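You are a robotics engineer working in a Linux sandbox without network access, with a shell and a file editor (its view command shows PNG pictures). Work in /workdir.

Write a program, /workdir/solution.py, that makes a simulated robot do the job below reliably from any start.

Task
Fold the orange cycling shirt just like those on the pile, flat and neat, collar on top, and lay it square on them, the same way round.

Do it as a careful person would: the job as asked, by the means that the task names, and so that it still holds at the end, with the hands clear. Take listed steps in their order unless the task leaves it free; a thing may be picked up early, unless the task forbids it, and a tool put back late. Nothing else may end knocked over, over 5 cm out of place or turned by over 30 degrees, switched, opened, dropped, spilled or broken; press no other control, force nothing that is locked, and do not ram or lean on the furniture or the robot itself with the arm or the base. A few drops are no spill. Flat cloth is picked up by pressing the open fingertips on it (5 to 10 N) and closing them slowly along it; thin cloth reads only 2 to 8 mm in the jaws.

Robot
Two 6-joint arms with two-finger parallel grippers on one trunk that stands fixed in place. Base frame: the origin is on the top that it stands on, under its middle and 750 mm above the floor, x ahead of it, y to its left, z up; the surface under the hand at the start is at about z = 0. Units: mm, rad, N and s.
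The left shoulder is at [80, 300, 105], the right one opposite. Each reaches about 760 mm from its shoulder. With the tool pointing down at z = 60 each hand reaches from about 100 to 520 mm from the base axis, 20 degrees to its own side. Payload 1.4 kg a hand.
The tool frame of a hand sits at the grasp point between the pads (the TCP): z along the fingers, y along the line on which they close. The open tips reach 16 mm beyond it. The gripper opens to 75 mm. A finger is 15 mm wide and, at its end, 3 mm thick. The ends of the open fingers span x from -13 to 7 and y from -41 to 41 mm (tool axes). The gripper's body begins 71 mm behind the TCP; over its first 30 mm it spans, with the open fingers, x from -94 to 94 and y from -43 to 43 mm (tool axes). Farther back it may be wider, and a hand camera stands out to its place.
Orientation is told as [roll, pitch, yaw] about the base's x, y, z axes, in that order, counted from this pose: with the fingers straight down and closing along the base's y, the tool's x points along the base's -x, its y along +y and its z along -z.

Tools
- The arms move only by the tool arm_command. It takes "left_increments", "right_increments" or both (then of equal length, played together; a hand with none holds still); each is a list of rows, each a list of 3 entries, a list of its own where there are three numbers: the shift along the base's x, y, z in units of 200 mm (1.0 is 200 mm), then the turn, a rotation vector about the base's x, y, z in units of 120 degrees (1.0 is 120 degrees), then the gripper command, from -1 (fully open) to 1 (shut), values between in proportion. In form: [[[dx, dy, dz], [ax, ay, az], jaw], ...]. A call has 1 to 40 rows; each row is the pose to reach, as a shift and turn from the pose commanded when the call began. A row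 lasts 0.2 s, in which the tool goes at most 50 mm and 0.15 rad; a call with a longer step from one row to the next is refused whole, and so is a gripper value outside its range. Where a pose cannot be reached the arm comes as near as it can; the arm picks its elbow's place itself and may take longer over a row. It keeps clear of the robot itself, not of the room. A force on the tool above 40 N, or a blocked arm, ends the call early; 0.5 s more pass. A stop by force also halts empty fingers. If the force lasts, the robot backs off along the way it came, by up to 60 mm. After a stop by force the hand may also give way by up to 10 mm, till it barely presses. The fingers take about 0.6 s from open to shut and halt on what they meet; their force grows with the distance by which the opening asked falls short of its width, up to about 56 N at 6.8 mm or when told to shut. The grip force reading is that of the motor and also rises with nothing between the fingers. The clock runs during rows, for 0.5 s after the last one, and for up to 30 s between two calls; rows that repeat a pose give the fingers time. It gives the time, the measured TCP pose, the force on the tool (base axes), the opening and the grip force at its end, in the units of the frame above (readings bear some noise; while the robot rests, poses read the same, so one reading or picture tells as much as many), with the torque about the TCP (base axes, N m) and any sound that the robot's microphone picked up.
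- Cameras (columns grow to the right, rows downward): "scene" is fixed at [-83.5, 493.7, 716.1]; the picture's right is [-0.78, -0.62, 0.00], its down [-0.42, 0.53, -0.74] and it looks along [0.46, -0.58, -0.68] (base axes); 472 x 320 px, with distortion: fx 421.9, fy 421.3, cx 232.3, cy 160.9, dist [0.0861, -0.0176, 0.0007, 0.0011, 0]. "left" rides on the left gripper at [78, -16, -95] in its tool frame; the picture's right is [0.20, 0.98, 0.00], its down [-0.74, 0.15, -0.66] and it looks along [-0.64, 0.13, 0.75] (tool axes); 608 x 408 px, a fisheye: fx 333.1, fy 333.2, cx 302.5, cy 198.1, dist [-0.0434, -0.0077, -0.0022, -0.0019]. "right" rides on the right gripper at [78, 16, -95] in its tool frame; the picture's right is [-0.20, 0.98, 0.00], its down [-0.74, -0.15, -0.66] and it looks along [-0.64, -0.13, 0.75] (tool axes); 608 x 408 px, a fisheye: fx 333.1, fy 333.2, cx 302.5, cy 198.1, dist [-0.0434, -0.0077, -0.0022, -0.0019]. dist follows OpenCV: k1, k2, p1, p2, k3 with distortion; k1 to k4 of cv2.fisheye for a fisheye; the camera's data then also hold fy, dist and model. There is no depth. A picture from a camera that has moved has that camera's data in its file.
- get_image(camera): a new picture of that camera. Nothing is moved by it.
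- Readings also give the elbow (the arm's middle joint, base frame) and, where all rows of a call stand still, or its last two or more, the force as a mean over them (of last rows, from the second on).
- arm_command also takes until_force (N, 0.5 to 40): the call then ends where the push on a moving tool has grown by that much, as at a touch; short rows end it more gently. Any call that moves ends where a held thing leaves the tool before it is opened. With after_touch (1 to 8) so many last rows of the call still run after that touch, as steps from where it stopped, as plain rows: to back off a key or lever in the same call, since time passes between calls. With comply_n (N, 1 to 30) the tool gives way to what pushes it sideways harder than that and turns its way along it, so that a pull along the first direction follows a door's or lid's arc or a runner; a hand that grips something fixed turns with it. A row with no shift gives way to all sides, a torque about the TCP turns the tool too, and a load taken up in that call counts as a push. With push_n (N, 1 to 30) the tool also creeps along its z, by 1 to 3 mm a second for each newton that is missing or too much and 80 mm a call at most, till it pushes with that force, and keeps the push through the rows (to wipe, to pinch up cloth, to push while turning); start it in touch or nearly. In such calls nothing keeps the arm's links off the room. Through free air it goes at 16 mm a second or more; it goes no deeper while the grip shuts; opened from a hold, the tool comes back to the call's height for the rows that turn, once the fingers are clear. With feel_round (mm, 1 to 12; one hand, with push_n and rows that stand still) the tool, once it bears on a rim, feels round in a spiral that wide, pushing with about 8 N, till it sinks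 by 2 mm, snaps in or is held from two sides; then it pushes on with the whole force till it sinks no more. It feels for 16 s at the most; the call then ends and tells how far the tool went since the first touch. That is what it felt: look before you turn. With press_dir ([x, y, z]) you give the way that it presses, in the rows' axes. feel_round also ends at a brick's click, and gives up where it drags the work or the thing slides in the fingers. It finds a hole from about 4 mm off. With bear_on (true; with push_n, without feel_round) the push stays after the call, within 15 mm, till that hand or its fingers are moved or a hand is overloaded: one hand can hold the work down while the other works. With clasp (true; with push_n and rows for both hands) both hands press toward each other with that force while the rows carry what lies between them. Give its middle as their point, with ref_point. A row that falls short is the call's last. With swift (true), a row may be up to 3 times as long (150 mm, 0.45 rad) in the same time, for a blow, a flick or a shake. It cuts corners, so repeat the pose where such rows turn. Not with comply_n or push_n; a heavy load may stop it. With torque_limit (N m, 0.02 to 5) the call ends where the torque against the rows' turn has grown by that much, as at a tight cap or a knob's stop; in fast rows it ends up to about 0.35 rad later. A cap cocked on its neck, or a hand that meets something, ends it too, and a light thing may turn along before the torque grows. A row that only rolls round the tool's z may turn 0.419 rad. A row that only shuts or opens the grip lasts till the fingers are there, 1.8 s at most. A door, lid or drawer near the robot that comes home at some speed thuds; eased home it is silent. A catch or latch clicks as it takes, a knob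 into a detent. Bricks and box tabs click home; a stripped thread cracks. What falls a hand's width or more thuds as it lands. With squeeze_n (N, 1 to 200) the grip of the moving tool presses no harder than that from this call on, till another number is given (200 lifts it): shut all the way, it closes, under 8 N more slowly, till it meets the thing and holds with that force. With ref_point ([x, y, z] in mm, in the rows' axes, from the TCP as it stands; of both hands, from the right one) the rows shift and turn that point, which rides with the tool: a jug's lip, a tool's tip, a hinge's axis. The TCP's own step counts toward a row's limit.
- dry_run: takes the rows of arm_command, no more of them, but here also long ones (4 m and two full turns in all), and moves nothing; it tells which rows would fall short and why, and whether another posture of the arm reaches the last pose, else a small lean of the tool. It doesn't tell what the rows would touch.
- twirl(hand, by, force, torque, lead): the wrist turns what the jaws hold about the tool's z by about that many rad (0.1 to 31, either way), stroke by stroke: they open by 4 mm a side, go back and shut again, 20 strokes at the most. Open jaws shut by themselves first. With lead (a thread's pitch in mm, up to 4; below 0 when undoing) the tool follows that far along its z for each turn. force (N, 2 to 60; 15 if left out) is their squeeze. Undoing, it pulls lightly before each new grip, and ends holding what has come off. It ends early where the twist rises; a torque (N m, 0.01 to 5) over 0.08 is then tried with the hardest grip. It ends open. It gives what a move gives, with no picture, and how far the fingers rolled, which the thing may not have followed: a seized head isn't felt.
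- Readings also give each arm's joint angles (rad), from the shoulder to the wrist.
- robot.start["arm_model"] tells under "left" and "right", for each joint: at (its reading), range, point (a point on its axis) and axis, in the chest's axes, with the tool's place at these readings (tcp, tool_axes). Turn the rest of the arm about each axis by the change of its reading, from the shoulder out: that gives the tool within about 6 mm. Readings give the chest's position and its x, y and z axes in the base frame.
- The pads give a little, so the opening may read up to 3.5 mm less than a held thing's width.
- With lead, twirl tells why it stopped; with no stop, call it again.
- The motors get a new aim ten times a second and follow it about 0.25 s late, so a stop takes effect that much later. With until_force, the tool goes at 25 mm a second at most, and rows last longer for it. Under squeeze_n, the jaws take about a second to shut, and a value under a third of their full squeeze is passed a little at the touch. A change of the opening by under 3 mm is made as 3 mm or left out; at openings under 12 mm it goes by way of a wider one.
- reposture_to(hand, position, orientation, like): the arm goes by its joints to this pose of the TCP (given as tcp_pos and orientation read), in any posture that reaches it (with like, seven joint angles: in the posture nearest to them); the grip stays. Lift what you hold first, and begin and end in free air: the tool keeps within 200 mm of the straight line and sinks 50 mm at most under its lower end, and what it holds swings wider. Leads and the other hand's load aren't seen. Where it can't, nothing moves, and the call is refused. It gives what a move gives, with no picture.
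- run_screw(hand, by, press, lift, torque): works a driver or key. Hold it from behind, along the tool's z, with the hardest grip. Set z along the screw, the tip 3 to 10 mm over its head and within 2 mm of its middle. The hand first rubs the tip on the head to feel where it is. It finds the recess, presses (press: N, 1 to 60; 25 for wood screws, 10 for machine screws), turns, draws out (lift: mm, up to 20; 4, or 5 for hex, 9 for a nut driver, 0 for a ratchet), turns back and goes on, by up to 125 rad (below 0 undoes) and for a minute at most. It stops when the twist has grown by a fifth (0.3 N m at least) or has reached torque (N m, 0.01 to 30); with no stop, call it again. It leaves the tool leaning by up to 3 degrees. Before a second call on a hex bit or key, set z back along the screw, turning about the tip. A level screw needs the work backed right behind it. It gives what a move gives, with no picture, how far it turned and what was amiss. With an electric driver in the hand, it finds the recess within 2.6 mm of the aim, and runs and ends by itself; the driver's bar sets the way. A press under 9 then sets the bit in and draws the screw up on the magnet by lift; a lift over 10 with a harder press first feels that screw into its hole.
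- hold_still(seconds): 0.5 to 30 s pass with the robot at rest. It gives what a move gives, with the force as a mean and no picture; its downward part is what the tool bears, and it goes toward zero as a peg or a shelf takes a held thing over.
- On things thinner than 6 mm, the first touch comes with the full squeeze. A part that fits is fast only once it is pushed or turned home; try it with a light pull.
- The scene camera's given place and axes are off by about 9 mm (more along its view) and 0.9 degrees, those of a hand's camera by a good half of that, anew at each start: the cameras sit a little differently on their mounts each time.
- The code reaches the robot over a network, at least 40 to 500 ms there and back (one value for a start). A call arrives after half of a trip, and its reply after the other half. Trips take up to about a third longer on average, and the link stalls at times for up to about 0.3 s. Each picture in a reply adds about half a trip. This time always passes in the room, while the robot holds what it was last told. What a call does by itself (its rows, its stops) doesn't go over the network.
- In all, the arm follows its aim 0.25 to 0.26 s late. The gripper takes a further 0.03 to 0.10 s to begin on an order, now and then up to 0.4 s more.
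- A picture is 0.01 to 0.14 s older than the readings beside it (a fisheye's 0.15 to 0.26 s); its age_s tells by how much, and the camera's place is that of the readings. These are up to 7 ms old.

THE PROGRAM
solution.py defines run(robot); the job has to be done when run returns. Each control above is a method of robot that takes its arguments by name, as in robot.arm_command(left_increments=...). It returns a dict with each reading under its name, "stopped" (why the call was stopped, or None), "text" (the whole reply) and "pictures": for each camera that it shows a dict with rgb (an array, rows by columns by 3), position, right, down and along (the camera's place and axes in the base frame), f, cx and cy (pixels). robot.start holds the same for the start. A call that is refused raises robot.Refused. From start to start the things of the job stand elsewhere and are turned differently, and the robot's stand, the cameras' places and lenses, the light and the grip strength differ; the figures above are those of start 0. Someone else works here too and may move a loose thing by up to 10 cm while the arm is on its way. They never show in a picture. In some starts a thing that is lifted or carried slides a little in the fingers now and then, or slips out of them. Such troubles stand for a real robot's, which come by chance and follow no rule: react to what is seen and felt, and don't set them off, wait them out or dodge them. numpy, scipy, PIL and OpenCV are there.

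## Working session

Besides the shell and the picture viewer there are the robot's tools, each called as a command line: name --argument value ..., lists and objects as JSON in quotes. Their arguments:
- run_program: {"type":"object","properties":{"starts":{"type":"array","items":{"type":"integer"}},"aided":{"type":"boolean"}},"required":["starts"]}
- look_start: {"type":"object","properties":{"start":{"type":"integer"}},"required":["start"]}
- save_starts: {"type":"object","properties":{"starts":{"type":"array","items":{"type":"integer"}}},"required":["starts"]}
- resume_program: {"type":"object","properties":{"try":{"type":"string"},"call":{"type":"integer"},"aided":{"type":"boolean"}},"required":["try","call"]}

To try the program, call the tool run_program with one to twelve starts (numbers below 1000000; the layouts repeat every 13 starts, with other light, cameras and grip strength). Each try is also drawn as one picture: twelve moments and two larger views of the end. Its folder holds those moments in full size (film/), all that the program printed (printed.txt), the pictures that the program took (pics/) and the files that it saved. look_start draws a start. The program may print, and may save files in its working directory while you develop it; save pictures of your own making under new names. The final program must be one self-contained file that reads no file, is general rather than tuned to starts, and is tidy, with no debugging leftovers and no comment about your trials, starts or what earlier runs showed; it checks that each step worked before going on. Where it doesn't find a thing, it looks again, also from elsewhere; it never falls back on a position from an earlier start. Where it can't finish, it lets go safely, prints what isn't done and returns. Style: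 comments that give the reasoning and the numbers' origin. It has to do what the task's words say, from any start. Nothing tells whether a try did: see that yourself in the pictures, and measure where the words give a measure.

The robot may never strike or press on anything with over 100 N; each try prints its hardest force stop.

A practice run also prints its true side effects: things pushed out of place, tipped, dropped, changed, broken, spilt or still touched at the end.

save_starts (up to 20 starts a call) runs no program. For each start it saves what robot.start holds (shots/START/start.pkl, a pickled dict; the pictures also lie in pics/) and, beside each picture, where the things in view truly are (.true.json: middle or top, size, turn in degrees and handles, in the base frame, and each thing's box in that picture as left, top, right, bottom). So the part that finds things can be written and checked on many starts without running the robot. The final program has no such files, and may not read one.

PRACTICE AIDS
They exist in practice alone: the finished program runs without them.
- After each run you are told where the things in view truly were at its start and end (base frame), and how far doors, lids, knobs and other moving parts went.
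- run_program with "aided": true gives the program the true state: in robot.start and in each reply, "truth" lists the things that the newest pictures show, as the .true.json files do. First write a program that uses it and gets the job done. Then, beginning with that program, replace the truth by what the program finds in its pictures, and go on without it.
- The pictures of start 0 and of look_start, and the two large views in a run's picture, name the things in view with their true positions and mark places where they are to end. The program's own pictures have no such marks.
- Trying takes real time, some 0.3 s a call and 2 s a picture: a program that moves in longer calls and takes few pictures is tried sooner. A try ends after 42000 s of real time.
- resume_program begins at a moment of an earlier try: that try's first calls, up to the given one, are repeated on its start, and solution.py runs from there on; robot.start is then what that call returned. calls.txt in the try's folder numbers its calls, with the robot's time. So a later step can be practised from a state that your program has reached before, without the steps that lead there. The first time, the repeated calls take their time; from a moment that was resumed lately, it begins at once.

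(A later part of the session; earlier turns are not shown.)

```bash
cd /workdir; cat src/d_job.py | head -520
```

```text
# ---------------------------------------------------------------- handling cloth

P = dict(vh=76, wide=8, apex=0.58, bulge=15, swing=(0.15, 0.4, 0.65, 0.88), sleeve_iron=20, push=10, slide_push=8,
         hem_apex=0.5, hem_open=30, hem_in=17, hem_inset=19, hem_short=36, hem_z=18, hem_iron=24, hem_step=35, hem_mirror=1,
         fold_open=44, fold_in=8, fold_inset=26, tilt=0.13, lay_slope=0.85, lay_back=10, lay_short=33, drop=12, lay_iron=16, lay_step=18,
         spread=2, aim_u=-7, push_z=7, pat_u=-30, pat_open=50, pat_z=8, pat_in=8)

RING = np.array([toward(a) for a in np.arange(0, 6.2, 0.5)])
ONE_PLY = 1.55      # mm; a doubled ply reads 1.3 in the jaws, the shirt's two plies 2.4 or more


def arc(start, end, headings, height, z_end, shares, bulge=(0, 0)):
    """Goals that turn a flap over. Cloth does not stretch, so the tips must stay inside the half
    circle about the crease."""
    return [aim_at(start + (end - start) * f + np.sin(np.pi * f) * np.asarray(bulge),
                   10 + (z_end - 10) * f + (height - (10 + z_end) / 2) * np.sin(np.pi * f)**0.8,
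                   headings[0] + (headings[1] - headings[0]) * f) for f in (*shares, 1.0)]


def mirror(point, a, b):
    d = unit(np.subtract(b, a))
    return 2 * (a + d * ((np.asarray(point) - a) @ d)) - point


def part(ways, first, last=None):
    return {arm: postures[first:last] for arm, postures in ways.items()}


def step_of(ways, i):
    return {arm: way[i] for arm, way in ways.items()}


def level(shifts):
    return np.pad(np.atleast_2d(shifts), ((0, 0), (0, 1)))


def amend(ways, i, shifts):
    for arm, q in shifted(step_of(ways, i), level(shifts)).items():
        ways[arm][i] = q


def pressing(postures, newtons):
    return {arm: arm.pressed(q, newtons) for arm, q in postures.items()}


def hover(grips, opening):
    """Brings the open fingertips 55 mm over their grips. Of two hands, the one that is high
    over the work goes first."""
    over = shifted(grips, [0, 0, 55], True)
    high = shifted(over, [0, 0, 55])
    for arm in sorted(grips, key=lambda arm: -arm.tip()[0][2]):
        arm.travel(high[arm], opening=opening)
    if move(through(over), 40, opening):
        raise Trouble("a hand could not get down to the table")
    note("hover", *grips)


def set_down(grips):
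    """Lowers the fingertips till they touch. Returns by how much each is higher than planned."""
    # Leaning, the 20 mm wide tips touch with a corner.
    depths = [[0, 0, 10 * abs(arm.tip(q)[1][2, 0]) - 4] for arm, q in grips.items()]
    move(through(shifted(grips, depths, True)), 16, touching=True)
    return [[0, 0, arm.tip()[0][2] - arm.tip(q)[0][2]] for arm, q in grips.items()]


def pinch(grips, opening):
    """Presses the hovering fingertips on the cloth, closes them slowly and lifts a little.
    Tells whether each hand has more than one ply."""
    touch = shifted(grips, set_down(grips), True)
    rows = through(*(pressing(touch, P['push'] + 0.6 * (-1)**i) for i in range(15)))
    move(rows, 16, [opening] * 2 + list(np.linspace(opening, 0, 13)[1:]) + [0], touching=True)
    note("shut", *grips)
    move(through(shifted(grips, [0, 0, 24], True)), 14, 0)
    note("pinched", *grips)
    return holding(grips, ONE_PLY)


def holding(arms, least=0.5):
    return all(arm.read("finger_gap") > least for arm in arms)


def aimed(arms):
    return {arm: arm.aimed_posture() for arm in arms}


def rise(arms):
    """Up to 120 mm at least, from where a quick move clears the pile; two hands also draw apart."""
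    now = aimed(arms)
    tips = np.array([arm.tip(q)[0] for arm, q in now.items()])
    up = np.outer(np.maximum(45, 120 - tips[:, 2]), [0, 0, 1])
    move(through(shifted(now, up / 2), shifted(now, up + (tips - tips.mean(0)) * [0.25, 0.25, 0])), 35)


def let_go(arms, forward=(0, 0), opening=30, iron=0):
    """Opens while moving on by `forward` (one for all hands, or one each), so that no finger rakes
    the flap back, strokes it flat for another `iron` mm and rises."""
    now, forward = aimed(arms), level(forward)
    clear = forward + iron * np.array([unit(f) for f in forward])
    steps = [shifted(now, by) for by in (forward / 2, forward, clear, clear + [0, 0, 14])]
    move(through(*steps), 15, [opening / 2] + [opening] * 3)
    rise(arms)


def carry(ways, step, first=1, last=None, swift=False):
    """Moves held cloth along a part of the ways. Where a hand loses it, the hands go back the way
    they came, which lays the cloth as it was, and let go. Tells whether they got through."""
    arm = next(iter(ways))
    for _ in range(3):
        stopped = move(part(ways, first, last), step, 0, swift=swift)
        if not stopped and holding(ways):
            return True
        first += int(np.argmin([np.linalg.norm(arm.tip(q)[0] - arm.tip()[0]) for q in ways[arm][first:last]]))
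        note("stopped", stopped, first)
        if not holding(ways):
            break
    if any(holding([arm]) for arm in ways):
        move({arm: way[first:0:-1] + [shifted({arm: way[0]}, [0, 0, 12])[arm]] for arm, way in ways.items()}, 25, 0)
    let_go(ways)
    return False


def displacement(arm, expected, z, centre, radius):
    """How far the cloth's edges round `centre` lie from the expected ones, as a hovering hand's own
    camera sees them, or None if they are not there at all."""
    seen = arm.picture().edges_near(centre, radius, z)[::3]
    if len(seen) < 12:
        note("inplace", arm.hand, len(seen))
        return None
    tree = cKDTree(expected)
    # The small second term keeps the shift along a straight edge, which cannot be seen, at zero.
    fit = least_squares(lambda d: np.r_[tree.query(seen - d + 100)[0], 0.3 * (d - 100)], [100.0, 100.0], loss="cauchy", f_scale=4, diff_step=0.01)
    note("inplace", arm.hand, len(seen), fit.x - 100, float(np.median(fit.fun[:-2])))
    return fit.x - 100 if np.median(fit.fun[:-2]) < 5 and np.linalg.norm(fit.x - 100) < 28 else None


def trailed(arms, collar, outline):
    """Where the strip's collar end has trailed to, as each hand's own camera sees it: a frame for
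    each hand, or None. `outline` is that end's edge, in the frame `collar` where it is expected."""
    seen = [collar.local(arm.picture().edges_near(collar.world([-10, 0]), 170, 4))[::3] for arm in arms]
    seen, tree = [points[points[:, 0] < 95] for points in seen], cKDTree(outline)

    def frames(x):
        return [Frame(x[:2] + own, x[2]) for own in x[3:].reshape(2, 2)]

    def misfit(x):
        # The strip swings about its hem, and the cameras disagree by a few mm only.
        return np.r_[np.concatenate([tree.query(f.local(points))[0] for f, points in zip(frames(x), seen)]),
                     0.1 * x[0], 0.2 * (x[1] + 400 * x[2]), 0.8 * x[3:]]

    fit = min((least_squares(lambda x: misfit(x - 100), 100 + np.r_[u, v, -v / 400, 0, 0, 0, 0], loss="cauchy", f_scale=4, diff_step=[0.01, 0.01, 5e-5] + [0.01] * 4,
                             x_scale=[1, 1, 0.01, 1, 1, 1, 1], max_nfev=30) for u in (-15, 15) for v in (-25, 0, 25)), key=lambda fit: fit.cost)
    good = np.sum(fit.fun[:-6] < 4)
    note("trailed", [len(points) for points in seen], good, fit.x - 100)
    return [collar.moved(f.origin, f.angle) for f in frames(fit.x - 100)] if good > 25 and np.abs(fit.x[:2] - 100).max() < 55 else None


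def jaw_turn(arm, places, angles):
    """By how much the jaws must be turned off these bearings to pinch at these places. They have to be
    level, so a far hand can only lean about the line on which they close, and only with its wrist
    outward. It reaches 455 mm upright and, with that line across its reach, 85 mm more."""
    needed = np.arcsin(np.clip((arm.reach(places) - 460) / 85, 0, 1))
    off = arm.side * wrap(angles - bearing((places - arm.base).T))
    return arm.side * np.where(needed > 0, np.clip(needed - off, 0, np.pi / 2), 0)


# ---------------------------------------------------------------- making room

def placed(shape, origins, angles):
    """The shape's points for each of these origins and angles; a shape for each will do too."""
    c, s = np.cos(angles)[:, None], np.sin(angles)[:, None]
    shape = np.asarray(shape, float)
    return origins[:, None] + np.stack([c * shape[..., 0] - s * shape[..., 1], s * shape[..., 0] + c * shape[..., 1]], -1)


def candidates(xs, ys, degrees):
    x, y, a = (g.ravel() for g in np.meshgrid(xs, ys, np.radians(degrees)))
    return np.c_[x, y], a


def only(frame):
    return frame.origin[None], np.array([frame.angle])


def rim(length, width):
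    corners = box(length, width)
    return along_line(np.vstack([corners, corners[:1]]), 45)


def walked(frame, steps, share=1.0):
    """Where the strip is after a share of these steps: the u at which it is pressed, the u about
    which it turns, how far it is drawn along and by how much it turns."""
    _, pivot, far, by = steps.T
    by = share * by
    ahead = share * far * np.sinc(by / 2 / np.pi) * toward(frame.angle + by / 2)
    return frame.origin + (np.outer(frame.axes[0], pivot) + ahead - pivot * toward(frame.angle + by)).T, frame.angle + by


def best_step(frame, kinds, outcomes, cost):
    """The first of the one or two steps of these kinds that lead where `cost` is least, their own
    effort included, or None if it is best to stay."""
    plans = [(cost(*only(frame))[0], None)]
    ends, turns, efforts = outcomes(frame)
    for kind, end, angle, effort, left in zip(kinds, ends, turns, efforts, cost(ends, turns)):
        if np.isfinite(effort):
            then_ends, then_turns, then = outcomes(Frame(end, angle))
            plans.append((effort + min(left, 12 + (then + cost(then_ends, then_turns)).min()), kind))
    note("steps", float(plans[0][0]), float(min(p[0] for p in plans)))
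    return min(plans, key=lambda p: p[0])[1]


def pushed(pile, origins, angles, pushes, share=1.0, gap=0.0):
    """Where the pile and the fingertips are after a share of these pushes (bearing in the pile's frame,
    length, curvature). The fingers slip along its side, so it only goes ahead and in curves, like a cart."""
    way, far, bend = pushes.T
    by = share * far * bend
    chord = share * far * np.sinc(by / 2 / np.pi)
    origins = placed(np.c_[chord, 0 * chord][:, None], origins, angles + way + by / 2)[:, 0]
    # Friction resists a curve with the force times 6000 mm^2 (between the values for a slab that bears
    # evenly and at its corners) times the curvature; the fingertips stand that far off the middle.
    depth = np.where(np.abs(np.cos(way)) > 0.5, pile.length, pile.width) / 2 + 10 + gap
    return origins, angles + by, placed(np.c_[-depth, -6000 * bend][:, None], origins, angles + way + by)[:, 0]


class Job:
    def __init__(self, robot):
        self.robot = robot
        left, right = self.arms = [Arm(robot, hand) for hand in HANDS]
        left.other, right.other = right, left
        self.last = self.frame = self.shirt = self.pile = self.table = self.outline = self.packet = self.home = None
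        self.doubted = False

    # ------------------------------------------------------------ choosing arms

    def alone(self, arm):
        arm.other.park()
        self.last = arm
        return arm

    def one_hand(self, ways, level=1):
        """The postures of the arm that goes one of these ways with least strain."""
        plans = [plan({arm: way}, level) for arm in self.arms for way in ways
                 if max(arm.reach(goal[0][:2]) for goal in way) < 700]
        postures, cost = min(plans, key=lambda p: p[1] - 3 * (self.last in p[0]), default=(None, np.inf))
        if cost > 60:
            raise Trouble("the cloth is out of reach")
        note("plan", postures, cost)
        self.alone(*postures)
        return postures

    def two_hands(self, ways):
        """Both arms' postures for two ways side by side, the left one first."""
        postures, cost = plan(dict(zip(self.arms, ways)))
        note("plan", postures, cost)
        if cost > 75:
            raise Trouble("the cloth is out of the two hands' reach")
        return postures

    def strain(self, u, origins, angles, far=490, near=220):
        """By how many mm two hands side by side, at this u in each of these frames, are outside the zone
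        where they hardly need to lean: not too far, nor too near their own bases, the other arm's base or
        the mast, and with the right arm not swung outward."""
        grips = np.moveaxis(placed([(u, 70), (u, -70)], origins, angles), 1, 0)
        x, y = (grips[1] - self.arms[1].base).T
        excess = [-y - 0.1 * x]
        for arm, grip in zip(self.arms, grips):
            excess += [arm.reach(grip) - far, near - arm.reach(grip), near - 30 - arm.other.reach(grip), near - 50 - np.hypot(*grip.T)]
        return np.linalg.norm(np.maximum(excess, 0), axis=0)

    def post_distance(self, points):
        """Distance from the mast or the nearer arm's base, which are all about 35 mm in radius."""
        return np.min([np.hypot(*points.T).T] + [arm.reach(points) for arm in self.arms], axis=0)

    # ------------------------------------------------------------ looking

    def look(self, region, side=0):
        arm = min(self.arms, key=lambda arm: arm.reach(region.mean(0)) - 120 * (arm is self.last))
        return self.alone(arm).look(region, side)

    def find_shirt(self, hint):
        """A view of the flat shirt and its rough frame, from over the hint or else from elsewhere."""
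        for middle in [hint] + [(350, y) for y in (0, -280, 280)]:
            view = self.look(middle + 250 * RING)
            points = view.shirt_outline(2.5)
            if len(points) > 200:
                frame, misfit = find_flat_shirt(points)
                note("found", len(points), float(misfit))
                if misfit < 25:
                    return view, frame
        raise Trouble("the orange shirt was not found")

    def survey(self):
        """Measures the flat shirt, and by it the arms' errors, then the pile and the table."""
        views = [View(self.robot.start["pictures"][arm.hand], arm) for arm in self.arms]
        seen = np.vstack([view.shirt_outline(2.5) for view in views])
        hint = np.clip(np.median(seen, axis=0), [330, -260], [430, 260]) if len(seen) else np.array([350.0, 0])
        for _ in range(3):
            view, frame = self.find_shirt(hint)
            views.append(view)
            outline = frame.world(along_line(Shirt().outline, 60))
            for arm in (view.arm, view.arm.other):
                self.alone(arm)
                if arm is not view.arm:
                    views.append(arm.look(outline))
                first = np.sign(arm.posture()[5])
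                # One view from low down, with the wrist as it is when it pinches.
                middle = frame.world([200, 0]) - arm.base
                out = np.clip((np.linalg.norm(middle) - 420) / 400, 0, 0.6)
                arm.travel(np.array([-arm.side * bearing(middle), 0.1 + out, 1.5 - out, 1.43, np.pi / 2, 0]))
                views.append(arm.picture())
                views.append(arm.look(outline, -first))
            self.frame, self.shirt, misfit = calibrate(views, frame)
            note("calibrated", self, misfit)
            if misfit < 2:
                break
            # The views disagree, as they do if someone has moved the shirt in between.
            views = []
            for arm in self.arms:
                arm.offsets, arm.mount = np.zeros((2, 6))
        else:
            raise Trouble("the orange shirt does not lie flat and still")
        self.find_pile(views)
        self.table = Table(views, self.pile)
        note("table", self)

    def find_pile(self, views):
        """Looks where the views hint at a pile, then all over the table, and adds its views to them."""
        places, tried = [(300, y) for y in (0, 250, -250, 480, -480)] + [(500, y) for y in (200, -200)], []
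        for _ in range(10):
            hints = [np.median(view.on_plane(rays, 30), axis=0) for view in views[::-1] if view.shut
                     for rays, _ in pile_edges(view) if len(rays) > 100]
            fresh = [np.array(p, float) for p in hints + places if p[0] > 120 and min(arm.reach(p) for arm in self.arms) < 560
                     and all(np.linalg.norm(p - old) > 60 for old in tried)]
            if not fresh:
                break
            tried.append(fresh[0])
            views.append(self.look(fresh[0] + 190 * RING))
            rays = pile_edge(views[-1], 30)
            if rays is not None:
                middle = fit_packet(views[-1].on_plane(rays, 30))[0].origin
                views.append(self.last.look(middle + 170 * RING, -np.sign(self.last.posture()[5])))
                other = pile_edge(views[-1], 30)
                if other is not None:
                    height = pile_height(views[-2:], (rays, other), self.shirt)
                    self.pile = Packet(*fit_packet(views[-1].on_plane(other, height - 10))[:3], height)
                    for arm in self.arms:
                        arm.pile = self.pile
                    note("pile", self)
                    return
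        raise Trouble("the pile of folded shirts was not found")

    def watch_pile(self):
        for radius in (170, 280):
            view = self.look(self.pile.frame.origin + radius * RING)
            rays = pile_edge(view, self.pile.height - 10)
            if rays is not None:
                self.pile.frame = fit_packet(view.on_plane(rays, self.pile.height - 10))[0]
                note("pile", self, view)
                return
        raise Trouble("the pile is no longer to be seen")

    def see_shirt(self, region, z):
        """Finds the whole outline of the orange cloth, if need be from elsewhere."""
        side, middle = 0, region.mean(0)
        for wider in (1, 1.2, 1.6):
            view = self.look(middle + wider * (region - middle), side)
            edge = view.shirt_edge()
            if edge is not None:
                self.outline = view.on_plane(edge[0][edge[1]], z)
                if edge[1].mean() > 0.8 or wider > 1.5:
                    return view
                middle = (self.outline.min(0) + self.outline.max(0)) / 2
                region = region - region.mean(0) + middle
            side = -np.sign(self.last.posture()[5])
        raise Trouble("the orange shirt is no longer to be seen")

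    def watch(self, folded=()):
        """Looks at the shirt from above and brings its frame up to date. The marks are the edges that
        folding leaves in place: collar, mid-hem and any unfolded side."""
        shirt, wide = self.shirt, 150 if len(folded) == 2 else 260
        view = self.see_shirt(self.frame.world([(u, v) for u in (-30, 120, 280, shirt.length + 20) for v in (-wide, 0, wide)]), 4)
        marks = [along_line(np.vstack([shirt.half[3::-1], shirt.half[1:4] * [1, -1]]), 3),
                 along_line([(shirt.length, -60), (shirt.length, 60)], 6)]
        marks += [along_line(shirt.half[4:] * [1, side], 25) for side in (1, -1) if side not in folded]
        self.frame, share = follow(self.frame, np.vstack(marks), self.outline)
        note("watch", self, view, share)

    def watch_packet(self):
        packet = self.packet
        view = self.see_shirt(packet.frame.origin + 170 * RING, packet.height + 9)
        self.packet = fit_box(self.outline, packet.frame)
        self.packet.height = packet.height
        note("packet", self, view)

    # ------------------------------------------------------------ folding

    def take(self, ways, opening, expected, z=4, shares=(1, 0.5)):
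        """Pinches the cloth at the start of the ways, or else leaves it and says so. Each hand first
        makes up for what its camera and its readings show it to be off."""
        grips = step_of(ways, 0)
        hover(grips, opening)
        shifts = [displacement(arm, expected, z, arm.tip()[0][:2], 120) for arm in grips]
        # Someone may have moved the cloth. If a fresh look has just confirmed its place, that counts.
        self.doubted = any(shift is None for shift in shifts) and not self.doubted
        if self.doubted:
            rise(ways)
            return False
        shifts = np.array([(0 if shift is None else shift) + limit((arm.tip(q)[0] - arm.tip()[0])[:2], 10)
                           for shift, (arm, q) in zip(shifts, grips.items())])
        ways.update({arm: [q] + ways[arm][1:] for arm, q in shifted(grips, level(shifts), True).items()})
        for i, share in enumerate(shares, 1):
            amend(ways, i, share * shifts)
        grips = step_of(ways, 0)
        move(through(shifted(grips, [0, 0, 32], True)), 30)
        if not pinch(grips, opening):
            move(through(shifted(grips, [0, 0, 12])), 14)
            let_go(ways, opening=opening)
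            return False
        return True

    def fold_sleeve(self, side, attempt):
        """Pinches a sleeve by its cuff and swings it, and the shirt's side with it, over the back."""
        f, cuff = self.frame, self.shirt.cuff * [1, side]
        inward = -side * normal(unit(cuff[1] - cuff[0]))
        crease = np.array([(0, side * (self.pile.width / 2 + P['wide'])), (self.shirt.length, side * P['vh'])])
        held = cuff.mean(0) + 20 * inward + (0, 0, 14, -14)[attempt] * unit(cuff[1] - cuff[0])
        outward = mirror(held + inward, *crease) - mirror(held, *crease)
        target = mirror(held, *crease) + 22 * outward
        heading = f.angle + bearing(inward)
        way = arc(f.world(held), f.world(target), (heading, heading + wrap(bearing(-outward) - bearing(inward))),
                  P['apex'] * np.linalg.norm(target - held) / 2, 14, P['swing'], P['bulge'] * f.axes[0])
        ways = self.one_hand([[aim_at(f.world(held), 2, heading)] + way])
        if not (self.take(ways, 30, f.world(along_line(self.shirt.outline, 1))) and carry(ways, 125, 1, -1, True) and carry(ways, 20, len(way))):
            return False
        note("laid", *ways)
        let_go(ways, -15 * outward @ f.axes, 24, P['sleeve_iron'])
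        return True

    def slide(self, paths, z, firsts):
        """Slides the cloth with two fingertips pressed on it, through the frames of one of these paths,
        with the jaws at one of the angles `firsts` to them."""
        ways = [[aim_at(f.origin, z, f.angle + first) for f in path] for path in paths for first in firsts]
        ways = self.one_hand(ways, 9)
        (arm, way), = ways.items()
        hover({arm: way[0]}, 74)
        higher = set_down({arm: way[0]})
        steps = [shifted({arm: q}, higher, True) for q in way]
        move(through(*(pressing(step, P['slide_push']) for step in steps[:1] + steps)), 16, touching=True)
        note("laid", arm)
        # The soft wrist trails its aim; making up for that at the end brings the load to its goal.
        tip, tool = arm.tip()
        wanted, wanted_tool = arm.tip(steps[-1][arm])
        heading = 2 * bearing(wanted_tool[:, 1]) - bearing(tool[:, 1])
        beyond = solve({arm: (wanted + at(limit((wanted - tip)[:2], 25), 0), heading, wanted_tool[:, 2])}, steps[-1], True)[0]
        move(through(pressing(beyond, P['slide_push'])), 10, touching=True)
        here = {arm: arm.posture()}
        move(through(pressing(here, P['slide_push'] / 2), shifted(here, [0, 0, 25]), shifted(here, [0, 0, 110])), 30)

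    def hem_strain(self, origins, angles):
        """`strain` for folding a strip whose collar lies so, and how far the hands then best draw it
        away from the robot between pinching its hem and folding."""
        hem, pulls = self.shirt.length - P['hem_in'], np.arange(10, 111, 10)
        later = [self.strain(hem + pull, origins, angles, 590) + self.strain(pull + P['hem_short'] - 20 - P['hem_iron'], origins, angles, 540, 190)
                 + 0.05 * pull for pull in pulls]
        askew = sum(np.abs(jaw_turn(arm, placed([(hem, arm.side * 70)], origins, angles)[:, 0], angles)) for arm in self.arms)
        return self.strain(hem, origins, angles, 510) + 25 * askew + np.min(later, axis=0), pulls[np.argmin(later, axis=0)]

    def walk_strip(self):
        """Takes a step toward a free place where both hands reach both ends of the strip, if that is
        worth it. Slid by its middle it would buckle, so it is swung and drawn by one end at a time,
        about the place where the table's friction lets it turn of itself."""
        f, length = self.frame, self.shirt.length
        edge = rim(length + 10, 185) + [length / 2 - 8, 0]
        kinds = np.array([(press, pivot, np.sign(press - pivot) * far, by) for press, pivot in ((120, 350), (310, 78))
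                          for far in range(0, 161, 20) for by in np.radians(np.arange(-45, 46, 5))])

        def outcomes(frame):
            fine = np.min([arm.reach(frame.world(kinds[:, :1] * [1, 0])) for arm in self.arms], axis=0) < 490
            for share in (0.35, 0.7, 1):
                ends, turns = walked(frame, kinds, share)
                points = placed(edge, ends, turns)
                fine &= (self.table.margin(points).min(1) > 0) & (self.pile.distance(points).min(1) > 25)
                fine &= self.post_distance(points).min(1) > 55
            return ends, turns, np.where(fine, 28 + 0.04 * np.abs(kinds[:, 2]) + 20 * np.abs(kinds[:, 3]), np.inf)

        def cost(origins, angles):
            return self.hem_strain(origins, angles)[0] + np.maximum(50 - self.pile.distance(placed(edge, origins, angles)).min(1), 0)

        kind = best_step(f, kinds, outcomes, cost)
        if kind is None:
            return False
        path = [Frame(*(x[0] for x in walked(f, kind[None], share))) for share in np.linspace(0, 1, 5)]
        note("goal", kind * [1, 1, 1, 57.3], path[-1].origin, float(np.degrees(path[-1].angle)))
        self.slide([[frame.moved([kind[0], 0]) for frame in path]], 4, (0, 0.5, -0.5, np.pi / 2))
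        self.frame = path[-1]
        return True

    def hem_ways(self):
        """The hands' ways for the half fold, the collar's frame and how far it is drawn along. A slide
        may leave the strip bent, so each end is measured for itself."""
        u, length = self.frame.local(self.outline)[:, 0], self.shirt.length
        collar = square_up(self.outline[u < 0.55 * length], self.frame)
        collar = collar.moved([end_at(collar.local(self.outline), 0, -1), 0])
        hem = square_up(self.outline[u > 0.55 * length], self.frame.moved([length - 20, 0]))
        local = hem.local(self.outline)
        left, right = side_lines(local[u > 0.55 * length])
        half = max((left[1] - right[1]) / 2 - P['hem_inset'], 62)
        pull = self.hem_strain(*only(collar))[1][0]
        helds = [hem.world([end_at(local, arm.side * half, 1) - P['hem_in'], arm.side * half]) for arm in self.arms]
        far = collar.local(helds)[:, 0].mean()
        note("strip", collar.origin, float(np.degrees(collar.angle)), *collar.seen(hem), float(half), pull, [int(np.degrees(jaw_turn(a, h, hem.angle))) for a, h in zip(self.arms, helds)])
        ways = []
        for arm, held in zip(self.arms, helds):
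            askew = float(jaw_turn(arm, held, hem.angle))
            # Closing along the strip, the inner finger has itself drawn it on by half the opening.
            own = hem.local(held)[0] - hem.local(helds)[:, 0].mean() + P['hem_open'] / 2 * (1 - np.cos(askew))
            drawn, target = collar.world([(far + own + pull, arm.side * half), (pull - 5 + P['hem_short'], arm.side * half)])
            headings = collar.angle + askew, collar.angle - P['hem_mirror'] * askew
            ways.append([aim_at(held, 2, hem.angle + askew), aim_at(drawn - (pull - 3) * collar.axes[0], 24, headings[0]), aim_at(drawn, 22, headings[0])]
```

```bash
cd /workdir; sed -n 520,790p src/d_job.py
```

```text
            ways.append([aim_at(held, 2, hem.angle + askew), aim_at(drawn - (pull - 3) * collar.axes[0], 24, headings[0]), aim_at(drawn, 22, headings[0])]
                        + arc(drawn, target, headings, P['hem_apex'] * length / 2, P['hem_z'], (0.1, 0.3, 0.55, 0.8, 0.93)))
        return ways, collar, pull - 5

    def fold_in_half(self):
        """Pinches the hem by its corners, draws the strip straight and lays the hem on the shoulders."""
        ways, collar, drawn = self.hem_ways()
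        ways, outline = self.two_hands(ways), collar.local(self.outline)
        if not (self.take(ways, P['hem_open'], self.outline, 4, (1, 1, 1, 0.7, 0.4)) and carry(ways, 20, 1, 3)):
            return False
        self.frame = collar = collar.moved([drawn, 0])
        if not carry(ways, P['hem_step'], 3, 7):
            return False
        note("apex", *ways)
        # Just short of the shoulders, the hands look where those have got to.
        frames = trailed(self.arms, collar, outline[outline[:, 0] < 150])
        if frames:
            for i in (7, 8):
                tips = [arm.tip(ways[arm][i])[0][:2] for arm in self.arms]
                amend(ways, i, [f.world(collar.local(tip)) - tip for f, tip in zip(frames, tips)])
            collar = frames[0]
        if not carry(ways, 20, 7):
            return False
        note("laid", *ways)
        let_go(ways, -15 * collar.axes[0], 18, P['hem_iron'])
        self.packet = Packet(collar.moved([100, 0]), 0, 0)
        return True

    # ------------------------------------------------------------ stacking

    def lay_strain(self, origins, angles):
        """`strain` over a pile that stands so, from where the hanging shirt touches it to where the hands let go."""
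        half = self.pile.length / 2
        return self.strain(half - 15, origins, angles, 510) + self.strain(-half - 10, origins, angles, 500, 185)

    def best_push(self, cost, shirt=None):
        """The push that best brings the pile toward a place that `cost` finds good, clear of the shirt,
        or None if the pile is best left alone."""
        pile = self.pile
        kinds = np.array(list(itertools.product(np.arange(4) * np.pi / 2, np.r_[20:120:20, 120:400:30], np.arange(-3, 3.1, 1) / 1000)))

        def outcomes(frame):
            fine = np.ones(len(kinds), bool)
            for share, gap in ((0, 30), (0.5, 0), (1, 0)):
                ends, turns, tips = pushed(pile, frame.origin[None], np.full(len(kinds), frame.angle), kinds, share, gap)
                fine &= np.abs(np.min([arm.reach(tips) for arm in self.arms], axis=0) - 375) < 165
                corners = placed(box(pile.length, pile.width), ends, turns)
                fine &= self.table.margin(corners).min(1) > 10 * (share > 0) - 10
                if shirt:
                    fine &= (shirt.distance(corners).min(1) > 25) & (shirt.distance(ends) > pile.width / 2 + 25) & (shirt.distance(tips) > 60)
            return ends, turns, np.where(fine, 8 + 0.04 * kinds[:, 1] + 1500 * np.abs(kinds[:, 2]), np.inf)

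        return best_step(pile.frame, kinds, outcomes, cost)

    def push_pile(self, kind):
        """Pushes the pile by its lowest shirt's edge. Joint friction puts the fingertips up to 10 mm
        too high or low, by the way they go, so their height is set right after every 120 mm."""
        pile, start = self.pile, only(self.pile.frame)
        way, frames = [], []
        for share, gap in [(0, 30)] + [(s, 0) for s in np.linspace(0, 1, 2 * int(np.ceil(kind[1] / 120)) + 1)]:
            (end,), (angle,), (tip,) = pushed(pile, *start, kind[None], share, gap)
            ahead = toward(angle + kind[0])
            way.append(aim_at(tip, P['push_z'], bearing(ahead) + np.pi / 2, 0.4 * ahead))
            frames.append(Frame(end, angle))
        note("goal", kind * [2 / np.pi, 1, 1000], end, float(np.degrees(wrap(angle))))
        pile.frame = frames[-1]
        ways = self.one_hand([way], len(way))
        (arm, postures), = ways.items()
        hover(shifted(step_of(ways, 0), [0, 0, 20]), 74)
        lift = 0
        for i in range(1, len(way), 2):
            pile.frame = frames[i]
            if move(through(*(shifted({arm: q}, [0, 0, lift], True) for q in postures[i - 1:i + 1])), 20, touching=True):
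                break
            lift = np.clip(lift + P['push_z'] - arm.tip()[0][2], -8, 8)
        back = shifted(aimed(ways), at(-25 * ahead, 5))
        move(through(back, shifted(back, [0, 0, 110])), 30)

    def pile_in_reach(self):
        note('laystrain', self.lay_strain(*only(self.pile.frame)))
        return self.lay_strain(*only(self.pile.frame))[0] < P.get('lay_ok', 110)

    def draw_pile_near(self):
        """Brings the pile within both hands' reach, if it is not."""
        for _ in range(5):
            self.watch_pile()
            kind = None if self.pile_in_reach() else self.best_push(self.lay_strain, self.packet)
            if kind is None:
                return
            self.home = self.home or self.pile.frame
            self.push_pile(kind)
        raise Trouble("the pile could not be brought within reach")

    def put_pile_back(self):
        """Pushes the pile home, following it by the shirt on top."""
        def away(origins, angles):
            return np.linalg.norm(origins - self.home.origin, axis=1) + 90 * np.abs(wrap(angles - self.home.angle))

        stacked, under = self.packet.height > 0, self.packet.frame.seen(self.pile.frame)
        for _ in range(5):
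            kind = None if away(*only(self.pile.frame))[0] < 24 else self.best_push(away, None if stacked else self.packet)
            if kind is None:
                break
            self.push_pile(kind)
            if stacked:
                self.packet.frame = self.pile.frame
                self.watch_packet()
                self.pile.frame = self.packet.frame.moved(*under)
            else:
                self.watch_pile()
        note("home", *self.home.seen(self.pile.frame))
        if away(*only(self.pile.frame))[0] > 70:
            raise Trouble("the pile is not back in its place")

    def turn_round(self):
        """Turns the folded shirt fold first to the robot, on a free place that both hands reach. Hanging
        from there and laid down away from the robot, it comes to lie the other side up, as the pile does."""
        packet = self.packet
        # A far pile will be drawn to the middle, on its own side; the shirt makes room for that.
        pile = self.pile.frame if self.pile_in_reach() else Frame([330, 90 * np.sign(self.pile.frame.origin[1])], 0)
        radius = np.hypot(packet.length, packet.width) / 2
        origins, angles = candidates(np.arange(250, 480, 10), np.arange(-300, 301, 10), np.arange(-30, 41, 5))
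        room = np.minimum(self.table.margin(origins) + 10, self.pile.distance(origins, pile) - 20)
        cost = (self.strain(-packet.length / 2, origins, angles, 450, 250) + 5 * np.maximum(radius - room, 0)
                + 0.1 * np.linalg.norm(origins - packet.frame.origin, axis=1) + 30 * np.abs(wrap(angles - pile.angle)))
        goal = Frame(origins[np.argmin(cost)], angles[np.argmin(cost)] + np.pi)
        note("goal", goal.origin, float(np.degrees(goal.angle)), float(cost.min()))
        least = wrap(goal.angle - packet.frame.angle)
        paths = [[packet.frame.between(goal, min(1, 1.5 * s), swing * s) for s in np.linspace(0, 1, 7)]
                 for swing in (least, least - 2 * np.pi * np.sign(least)) if abs(swing) < 3.9]
        self.slide(paths, 6, (np.pi / 2, np.pi / 4, -np.pi / 4, 0))
        packet.frame = goal

    def lay_ways(self, aim):
        packet, height = self.packet, self.pile.height
        local = packet.frame.local(self.outline)
        near_end = local[local[:, 0] > packet.length / 2 - 60, 1]
        middle, half = (near_end.max() + near_end.min()) / 2, max(np.ptp(near_end) / 2 - P['fold_inset'], 60)
        corners = np.array([(end_at(local, v, 1) - P['fold_in'], v) for v in (middle + half, middle - half)])
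        note("corners", corners.ravel())
        corners = packet.frame.world(corners)
        fold = Frame(corners.mean(0), bearing(corners[0] - corners[1]) - np.pi / 2)
        facing = np.sign(np.cos(fold.angle - aim.angle))
        swing = wrap(aim.angle - fold.angle + (facing < 0) * np.pi)
        hang, end = packet.length - P['lay_short'], packet.length / 2 - P['lay_short']
        top, first, lifted = height + hang + 28, end - hang - P['lay_back'], fold.moved([-0.3 * hang, 0])
        ways = []
        for side in (facing, -facing):
            v = side * (half + P['spread'])
            way = [aim_at(fold.world([0, side * half]), packet.height - 1 + P['fold_open'] / 2 * P['tilt'], fold.angle, [-P['tilt'], -0.25 * side] @ fold.axes)]
            steps = [(fold.between(lifted, s**1.5, 0), packet.height + 20 + (top - packet.height - 20) * s) for s in (0.15, 0.55, 1)]
            steps += [(lifted.between(aim.moved([first, 0]), s, swing * s), top) for s in (0.33, 0.67, 1)]
            for s in (0.1, 0.35, 0.55, 0.75, 0.9, 1):
                z = height + P['drop'] + hang * (P['lay_slope'] * (1 - s) + (1 - P['lay_slope']) * np.sqrt(1 - s * s))
                steps.append((Frame(aim.world([first + (end - first) * s, 0]), fold.angle + swing), z))
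            ways.append(way + [aim_at(f.world([0, v]), z, f.angle, -0.25 * side * f.axes[1]) for f, z in steps])
        return ways

    def lay(self, aim):
        """Lifts the folded shirt by the corners of its fold and lays it on the pile, in the frame `aim`."""
        packet = self.packet
        ways = self.two_hands(self.lay_ways(aim))
        if not (self.take(ways, P['fold_open'], self.outline, packet.height + 9, (1, 1, 0.5)) and carry(ways, 28, 1, 4) and carry(ways, 22, 4, 7)):
            return False
        note("apex", *ways)
        if not carry(ways, P['lay_step'], 7):
            return False
        note("laid", *ways)
        let_go(ways, 16 * aim.axes[0], 34, P['lay_iron'])
        self.packet = Packet(aim, packet.length, packet.width, self.pile.height)
        return True

    def misfit(self):
        """By how much the shirt's edges miss the pile's at the most."""
        local, pile = self.pile.frame.local(self.outline), self.pile
        ends = [end_at(local, v, way) - way * pile.length / 2 for way in (-1, 1) for v in (-50, 50)]
        sides = [end_at(local[:, ::-1], u, way) - way * pile.width / 2 for way in (-1, 1) for u in (-70, 0, 80)]
        note("misfit", np.round(ends), np.round(sides), *self.pile.frame.seen(self.packet.frame))
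        return np.abs(ends + sides).max()

    def pat_sides(self):
        """Hanging, the two halves shift sideways on each other. Both hands pat them flush with the pile."""
        pile, f = self.pile, self.pile.frame
        ways = self.two_hands([[aim_at(f.world([P['pat_u'], arm.side * (pile.width / 2 + 10 + gap)]), pile.height - P['pat_z'], f.angle)
                                for gap in (34, -P['pat_in'])] for arm in self.arms])
        apart = step_of(ways, 0)
        hover(apart, P['pat_open'])
        move(through(apart), 25)
        # The hands are set right in height before they close in.
        lifts = [[0, 0, np.clip(arm.tip(q)[0][2] - arm.tip()[0][2], -8, 8)] for arm, q in apart.items()]
        move(through(shifted(step_of(ways, 1), lifts, True)), 10, touching=True)
        note("laid", *ways)
        move(through(shifted(apart, lifts), shifted(apart, [0, 0, 90])), 25)

    def stack(self):
        for _ in range(4):
            self.watch_packet()
            if self.lay(self.pile.frame.moved([P['aim_u'], 0])):
                break
            self.watch_pile()
        else:
            raise Trouble("the folded shirt could not be lifted")
        self.watch_packet()
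        if self.misfit() < 35:
            self.pat_sides()
            self.watch_packet()
            self.misfit()

    def fold_sides(self):
        folded = []
        for side in (1, -1):
            for attempt in range(4):
                self.fold_sleeve(side, attempt)
                self.watch(folded + [side])
                if (side * self.frame.local(self.outline)[:, 1]).max() < self.pile.width / 2 + 50:
                    break
                self.watch(folded)
            else:
                raise Trouble("a sleeve could not be folded in")
            folded.append(side)

    def fold_hem(self):
        for _ in range(4):
            if not self.walk_strip():
                break
            self.watch((1, -1))
        for _ in range(4):
            if self.fold_in_half():
                break
            self.watch((1, -1))
        else:
            raise Trouble("the hem could not be pinched")
        self.watch_packet()
        if self.packet.length > self.pile.length + 60 or self.packet.width > self.pile.width + 60:
            raise Trouble("the half fold did not come out")

    def run(self):
        self.survey()
        self.fold_sides()
        self.fold_hem()
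        self.watch_pile()
        self.turn_round()
        self.draw_pile_near()
        self.stack()

    def tidy_up(self):
        for arm in self.arms:
            if arm.tip()[0][2] < 90:
                let_go([arm])
        if self.home:
            self.put_pile_back()
        for arm in self.arms:
            arm.park()


def run(robot):
    job = Job(robot)
    for step in (job.run, job.tidy_up):
        try:
            step()
        except Exception as trouble:
            note("trouble")
            print("Not done:", trouble)
```

```bash
cd /workdir; cat src/b_see.py src/c_pile.py
```

```text
# ---------------------------------------------------------------- seeing

def project(lens, rays):
    """Pixels of directions in a fisheye camera's own axes."""
    k = lens["dist"]
    r = np.hypot(rays[..., 0], rays[..., 1]) + 1e-9
    t = np.minimum(np.arctan2(r, rays[..., 2]), 1.45)
    scale = t * (1 + t**2 * (k[0] + t**2 * (k[1] + t**2 * (k[2] + t**2 * k[3])))) / r
    return np.stack([lens["cx"] + lens["f"] * rays[..., 0] * scale,
                     lens["cy"] + lens["fy"] * rays[..., 1] * scale], -1)


def unproject(lens, pixels):
    K = np.array([[lens["f"], 0, lens["cx"]], [0, lens["fy"], lens["cy"]], [0, 0, 1.0]])
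    flat = cv2.fisheye.undistortPoints(pixels.reshape(-1, 1, 2).astype(float), K, np.array(lens["dist"], float))
    return np.c_[flat[:, 0], np.ones(len(pixels))]


def pick(image, pixels):
    """The image's values at these pixels, or at its rim for those beyond it."""
    column, row = np.moveaxis(pixels.round().astype(int), -1, 0)
    return image[row.clip(0, image.shape[0] - 1), column.clip(0, image.shape[1] - 1)]


def free_field(hand, margin):
    """Where a hand camera's picture shows neither its rim nor the shut fingers."""
    free = np.zeros((408, 608), np.uint8)
    cv2.circle(free, (302, 198), 330, 1, -1)
    fingers = np.array([(303, 148), (321, 148), (345, 205), (424, 300), (424, 315), (466, 315), (480, 408),
                        (165, 408), (170, 345), (218, 335), (222, 290), (285, 205)])
    cv2.fillPoly(free, [fingers if hand == "right" else fingers * [-1, 1] + [605, 0]], 0)
    return cv2.erode(free, np.ones((2 * margin + 1,) * 2), borderValue=0) > 0


def colours(rgb):
    """Hue in degrees, saturation and value from 0 to 1, after taking out the camera's colour cast
    (judged by the bright, pale pixels, which are mostly table)."""
    image = cv2.GaussianBlur(rgb.astype(np.float32), (0, 0), 0.8)
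    pale = (image.min(2) > 0.75 * image.max(2)) & (image.min(2) > 120)
    if pale.sum() > 2000:
        white = np.median(image[pale], axis=0)
        image *= white.mean() / white
    return np.moveaxis(cv2.cvtColor(image / 255, cv2.COLOR_RGB2HSV), -1, 0)


def is_orange(rgb):
    hue, saturation, value = colours(rgb)
    return ((hue < 33) | (hue > 352)) & (saturation > 0.36) & (value > 0.25)


class View:
    """A hand camera's picture, with the means to lay it on a level plane."""

    def __init__(self, picture, arm):
        self.rgb, self.lens, self.arm = picture["rgb"], picture, arm
        self.read_place = np.array(picture["position"], float)
        self.read_axes = np.array([picture["right"], picture["down"], picture["along"]], float)
        _, tool, points, axes = arm.chain(arm.posture() - arm.offsets)
        # How the camera turns and shifts with the six joint offsets and the six of its mount.
        self.sway = np.block([[axes.T, tool, np.zeros((3, 3))],
                              [np.cross(axes, self.read_place - points).T, np.zeros((3, 3)), tool]])
        self.shut = arm.opening < 5

    def pose(self, error=None):
        if error is None:
            error = self.sway @ np.r_[self.arm.offsets, self.arm.mount]
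        return self.read_place + error[3:], self.read_axes @ turn(error[:3]).T

    def on_plane(self, rays, z, error=None):
        place, axes = self.pose(error)
        d = rays @ axes
        return place[:2] + d[:, :2] * ((z - place[2]) / np.minimum(d[:, 2], -0.05))[:, None]

    def blobs(self, mask):
        """Outlines, in pixels, of the mask's sizeable patches, the largest first."""
        mask = cv2.morphologyEx(mask.astype(np.uint8), cv2.MORPH_OPEN, np.ones((3, 3)))
        found = cv2.findContours(mask, cv2.RETR_EXTERNAL, cv2.CHAIN_APPROX_NONE)[0]
        return [c[:, 0].astype(float) for c in sorted(found, key=cv2.contourArea, reverse=True)
                if cv2.contourArea(c) > 1500]

    def edge(self, outline):
        """Rays to an outline, set to a fraction of a pixel, which of them are the thing's own edge
        (and not the picture's or a finger's), and which have bare table beside them."""
        tangent = np.roll(outline, -3, 0) - np.roll(outline, 3, 0)
        across = tangent[:, ::-1] * [-1, 1] / (np.hypot(*tangent.T)[:, None] + 1e-9)
        probe = outline[:, None] + across[:, None] * np.arange(-4, 4.1, 0.5)[:, None]
        colour = np.stack([map_coordinates(self.rgb[..., i].astype(float), [probe[..., 1], probe[..., 0]],
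                                           order=1, mode="nearest") for i in range(3)], -1)
        inner, outer = colour[:, :2].mean(1), colour[:, -2:].mean(1)
        change = (outer - inner)[:, None]
        share = ((colour - inner[:, None]) * change).sum(-1) / ((change * change).sum(-1) + 1)
        pixels = outline + across * (4.25 - 0.5 * share.clip(0, 1).sum(1))[:, None].clip(-2, 2)
        own = pick(free_field(self.arm.hand, 4), outline)
        if not self.shut:
            own = (outer.max(1) > 110) & (np.abs(outline - [303.5, 203.5]) < [298, 198]).all(1)
        rays = unproject(self.lens, pixels)
        near = np.linalg.norm(self.on_plane(rays, 0) - [300, 0], axis=1) < 800
        return rays, own, own & near & (outer.min(1) > 90) & (outer.min(1) > 0.7 * outer.max(1))

    def shirt_edge(self):
        """`edge` for the orange patch that borders most on the table: wood in the room is orange too."""
        edges = [self.edge(outline) for outline in self.blobs(is_orange(self.rgb))[:6]]
        edges = [e for e in edges if e[2].sum() > 60]
        return max(edges, key=lambda e: e[2].sum()) if edges else None

    def shirt_outline(self, z):
        """Points on the shirt's edge, which lies about z over the table."""
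        edge = self.shirt_edge()
        return np.zeros((0, 2)) if edge is None else self.on_plane(edge[0][edge[1]], z)

    def edges_near(self, xy, radius, z):
        """Points near xy where orange cloth borders on the table; the fingers may part it into patches."""
        edges = [self.edge(outline) for outline in self.blobs(is_orange(self.rgb))[:6]]
        points = self.on_plane(np.vstack([np.zeros((0, 3))] + [rays[table] for rays, _, table in edges]), z)
        return points[np.linalg.norm(points - xy, axis=1) < radius]


class Shirt:
    """A T-shirt's cut in its own frame, from the middle of the collar's back edge.

    The numbers are this kind of shirt's outline, measured in calibrated pictures; `stretch`
    fits them to the one on the table."""

    CUT = np.array([(0, 0), (-2, 23), (-8, 42), (-17, 53), (-5, 66), (28, 147), (62, 210), (94, 260),
                    (187, 203), (170, 165), (433, 165)], float)

    def __init__(self, stretch=(1, 1)):
        self.half = self.CUT * stretch
        self.outline = np.vstack([self.half[::-1], self.half[1:] * [1, -1]])
        self.top, self.length = self.half[3, 0], self.half[-1, 0]
        self.cuff, self.armpit, self.corner = self.half[7:9], self.half[9], self.half[10]


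def find_flat_shirt(points):
    """The frame that lays the cut best on these edge points, and their median misfit."""
    points = points[::max(1, len(points) // 120)]
    outline, middle, fits = Shirt().outline, (points.min(0) + points.max(0)) / 2, []
    for angle in np.arange(0, 2 * np.pi, np.pi / 8):
        fit = least_squares(lambda x: edge_distance(Frame(x[:2], x[2]).local(points), outline),
                            np.r_[middle - 200 * toward(angle), angle], loss="soft_l1", f_scale=8,
                            x_scale=[1, 1, 0.005], max_nfev=25)
        fits.append((fit.cost, Frame(fit.x[:2], wrap(fit.x[2])), np.median(np.abs(fit.fun))))
    return min(fits, key=lambda f: f[0])[1:]


def calibrate(views, frame):
    """Fits the shirt's place and size and both arms' errors so that all views of the flat shirt agree.

    Sets the arms' offsets and mounts; returns the shirt's frame, its cut and the worst view's misfit."""
    seen = [(view, view.shirt_edge()) for view in views]
    seen = [(view, edge[0][edge[2]][::4]) for view, edge in seen if edge is not None]
    # Expected sizes of the unknowns: the joints' add up to the stated 2 to 6 degrees at the hand.
    arm_spread = np.r_[np.radians([1, 1, 1.5, 1.5, 1.5, 2.5, 0.4, 0.4, 0.4]), 3, 3, 3]
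    view_spread = np.r_[np.radians([0.3] * 3), 1.5, 1.5, 1.5]
    spread = np.r_[100, 100, 0.3, 0.01, 0.01, arm_spread, arm_spread, np.tile(view_spread, len(seen))]
    x = np.zeros(len(spread))

    def misfit(view, rays, y):
        return edge_distance(frame.moved(y[:2], y[2]).local(view.on_plane(rays, 2.5, y[5:])), Shirt(1 + y[3:5]).outline)

    steps = np.r_[0.1, 0.1, [2e-4] * 6, 0.1, 0.1, 0.1]
    for noise in (12, 8, 6, 5, 4, 3, 3, 2, 2, 1.5, 1.5, 1.5):       # mm
        curvature, pull, errors = np.diag(spread**-2), x / spread**2, []
        for i, (view, rays) in enumerate(seen):
            mix = np.zeros((11, len(x)))
            mix[:5, :5] = np.eye(5)
            first = 5 + 12 * HANDS.index(view.arm.hand)
            mix[5:, first:first + 12] = view.sway
            mix[5:, 29 + 6 * i:35 + 6 * i] = np.eye(6)
            y = mix @ x
            error = misfit(view, rays, y)
            J = np.array([(misfit(view, rays, y + d) - error) / d.sum() for d in np.diag(steps)]).T @ mix
            # Points far worse than most of their view count for little.
            errors.append(np.median(np.abs(error)))
            trusted = max(noise, 2.5 * errors[-1])
            weight = 1 / (1 + (error / trusted)**2)**2 / max(noise, 0.3 * trusted)**2
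            curvature += J.T @ (J * weight[:, None])
            pull += J.T @ (error * weight)
        x -= np.linalg.solve(curvature, pull)
    for view, _ in seen:
        first = 5 + 12 * HANDS.index(view.arm.hand)
        view.arm.offsets, view.arm.mount = x[first:first + 6], x[first + 6:first + 12]
    return frame.moved(x[:2], x[2]), Shirt(1 + x[3:5]), max(errors)


def follow(frame, marks, outline):
    """Moves the frame so that its marks lie on the outline; also gives the share of them that do."""
    tree = cKDTree(outline)

    def misfit(x):
        return tree.query(frame.moved(x[:2], x[2]).world(marks))[0]

    # Someone may have moved the shirt by up to 100 mm.
    guesses = sorted(itertools.product(range(-100, 101, 20), range(-100, 101, 20), [0]), key=lambda x: np.minimum(misfit(x), 25).sum())
    fits = [least_squares(misfit, x, loss="soft_l1", f_scale=3, x_scale=[1, 1, 0.005], max_nfev=30) for x in [(0, 0, 0)] + guesses[:4]]
    fit = min(fits, key=lambda f: f.cost)
    return frame.moved(fit.x[:2], fit.x[2]), np.mean(fit.fun < 6)


class Table:
    """A map, in cells of 10 mm, of where the views show table or the flat shirt on it."""

    CELLS = np.stack(np.meshgrid(np.arange(0, 800, 10.0), np.arange(-800, 800, 10.0), indexing="ij"), -1)

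    def __init__(self, views, pile):
        votes = np.zeros(self.CELLS.shape[:2])
        for view in views:
            place, axes = view.pose()
            rays = np.dstack([self.CELLS, 0 * votes]) - place
            pixels = project(view.lens, rays @ axes.T)
            _, saturation, value = colours(view.rgb)
            bare = pick((saturation < 0.25) & (value > 0.45) | is_orange(view.rgb), pixels)
            seen = pick(free_field(view.arm.hand, 8), pixels) & (place[2] > 0.55 * np.linalg.norm(rays, axis=-1))
            votes += view.shut * seen * np.where(bare, 1.1, -1)
        # The pile hides the table under and just behind it.
        under = edge_distance(self.CELLS.reshape(-1, 2), pile.corners()).reshape(votes.shape) < 25
        free = np.pad((votes > 0) | under, 1).astype(np.uint8)
        self.margins = 10 * cv2.distanceTransform(cv2.morphologyEx(free, cv2.MORPH_CLOSE, np.ones((3, 3))), cv2.DIST_L2, 3) - 5

    def margin(self, points):
        """How far each point lies from the table's edge or anything fixed on it."""
        return pick(self.margins, ((points - self.CELLS[0, 0]) / 10 + 1)[..., ::-1])


class Packet:
    """A folded shirt: its frame (from its middle, u from the collar to the fold), its size, and the
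    height of the surface on which the next thing lies."""

    def __init__(self, frame, length, width, height=0.0):
        self.frame, self.length, self.width, self.height = frame, length, width, height

    def corners(self, frame=None):
        return (frame or self.frame).world(box(self.length, self.width))

    def distance(self, points, frame=None):
        beyond = np.abs((frame or self.frame).local(points)) - [self.length / 2, self.width / 2]
        return np.linalg.norm(np.maximum(beyond, 0), axis=-1)


def side_lines(local):
    """Offset and slope of the left and right edges of a long patch, from the middle of its length."""
    u0, u1 = local[:, 0].min(), local[:, 0].max()
    middle = local[np.abs(local[:, 0] - (u0 + u1) / 2) < 0.33 * (u1 - u0)]
    centre = (middle[:, 1].min() + middle[:, 1].max()) / 2
    return [np.polyfit(*middle[side * (middle[:, 1] - centre) > 0].T, 1) for side in (1, -1)]


def square_up(points, frame):
    """The frame shifted sideways and turned to run midway between these points' two side edges."""
    for _ in range(2):
        left, right = side_lines(frame.local(points))
        frame = frame.moved([0, (left[1] + right[1]) / 2], np.arctan((left[0] + right[0]) / 2))
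    return frame


def end_at(local, v, way):
    """How far along u an outline reaches at this v, forward (way 1) or backward (-1)."""
    half = local[way * (local[:, 0] - local[:, 0].mean()) >= 0]
    off = np.abs(half[:, 1] - v)
    return way * (way * half[off <= max(7, off.min()), 0]).max()


def fit_box(points, frame):
    """The packet whose outline these points are, and which lies roughly along `frame`."""
    frame = square_up(points, frame)
    near, far = np.percentile(frame.local(points)[:, 0], [1, 92])
    frame = frame.moved([(near + far) / 2, 0])
    left, right = side_lines(frame.local(points))
    return Packet(frame, far - near, left[1] - right[1])


def fit_packet(points):
    """Frame (from the middle, u away from the collar), length and width of a folded shirt's outline,
    and the depth of the collar's notch, which tells that end from the fold."""
    centre, size, degrees = cv2.minAreaRect(points.astype(np.float32))
    frame = square_up(points, Frame(centre, np.radians(degrees + (90 if size[1] > size[0] else 0))))
    left, right = side_lines(frame.local(points))
    u, v = frame.local(points).T
    width = left[1] - right[1]

    def notch(way):
        middle, wings = np.abs(v) < 0.08 * width, np.abs(np.abs(v) - 0.27 * width) < 0.1 * width
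        if not middle.any() or not wings.any():
            return 0.0
        return np.mean([(way * u[wings & (s * v > 0)]).max(initial=0) for s in (1, -1)]) - (way * u[middle]).max()

    depths = notch(-1), notch(1)
    frame = frame.moved([(u.min() + u.max()) / 2, 0], 0 if depths[0] > depths[1] else np.pi)
    return frame, u.max() - u.min(), width, max(depths) - min(depths)


def pile_edges(view):
    """Rays to the edge of each coloured patch, other than orange, that stands on the table: to the
    top shirt's own edge, going by the patch's chief colour."""
    hue, saturation, value = colours(view.rgb)
    coloured = (saturation > 0.3) & (value > 0.15) & ~is_orange(view.rgb)
    for outline in view.blobs(coloured)[:8]:
        if view.edge(outline)[2].mean() < 0.3:
            continue
        patch = cv2.fillPoly(np.zeros(hue.shape, np.uint8), [outline.astype(np.int32)], 1).astype(bool) & coloured
        chief = np.argmax(np.histogram(hue[patch], 24, (0, 360))[0]) * 15 + 7.5
        for top in view.blobs(patch & (np.abs(wrap(np.radians(hue - chief))) < 0.7))[:1]:
            rays, own, _ = view.edge(top)
            yield rays[own], own.mean()


def pile_edge(view, height):
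    """Rays to the whole edge of a folded shirt that this view shows, or None."""
    for rays, whole in pile_edges(view):
        points = view.on_plane(rays, height)
        size = np.sort(cv2.minAreaRect(points.astype(np.float32))[1]) if len(points) > 50 else (0, 0)
        if whole > 0.97 and size[0] > 120 and size[1] < 330 and fit_packet(points)[3] > 6:
            return rays
    return None


def pile_height(views, edges, shirt):
    """The pile's height, from how large its top shirt looks: folded, that is half as long as the flat
    one, less 5 mm for the turn. Its edge lies 10 mm under its top, and each shirt adds 21 mm."""
    heights = []
    for view, rays in zip(views, edges):
        eye = view.pose()[0][2]
        heights.append(eye + 10 - eye * ((shirt.length - shirt.top) / 2 - 5) / fit_packet(view.on_plane(rays, 0))[1])
    note("height", np.array(heights))
    return 21.0 * max(2, int(np.mean(heights) / 21 + 0.25))
```

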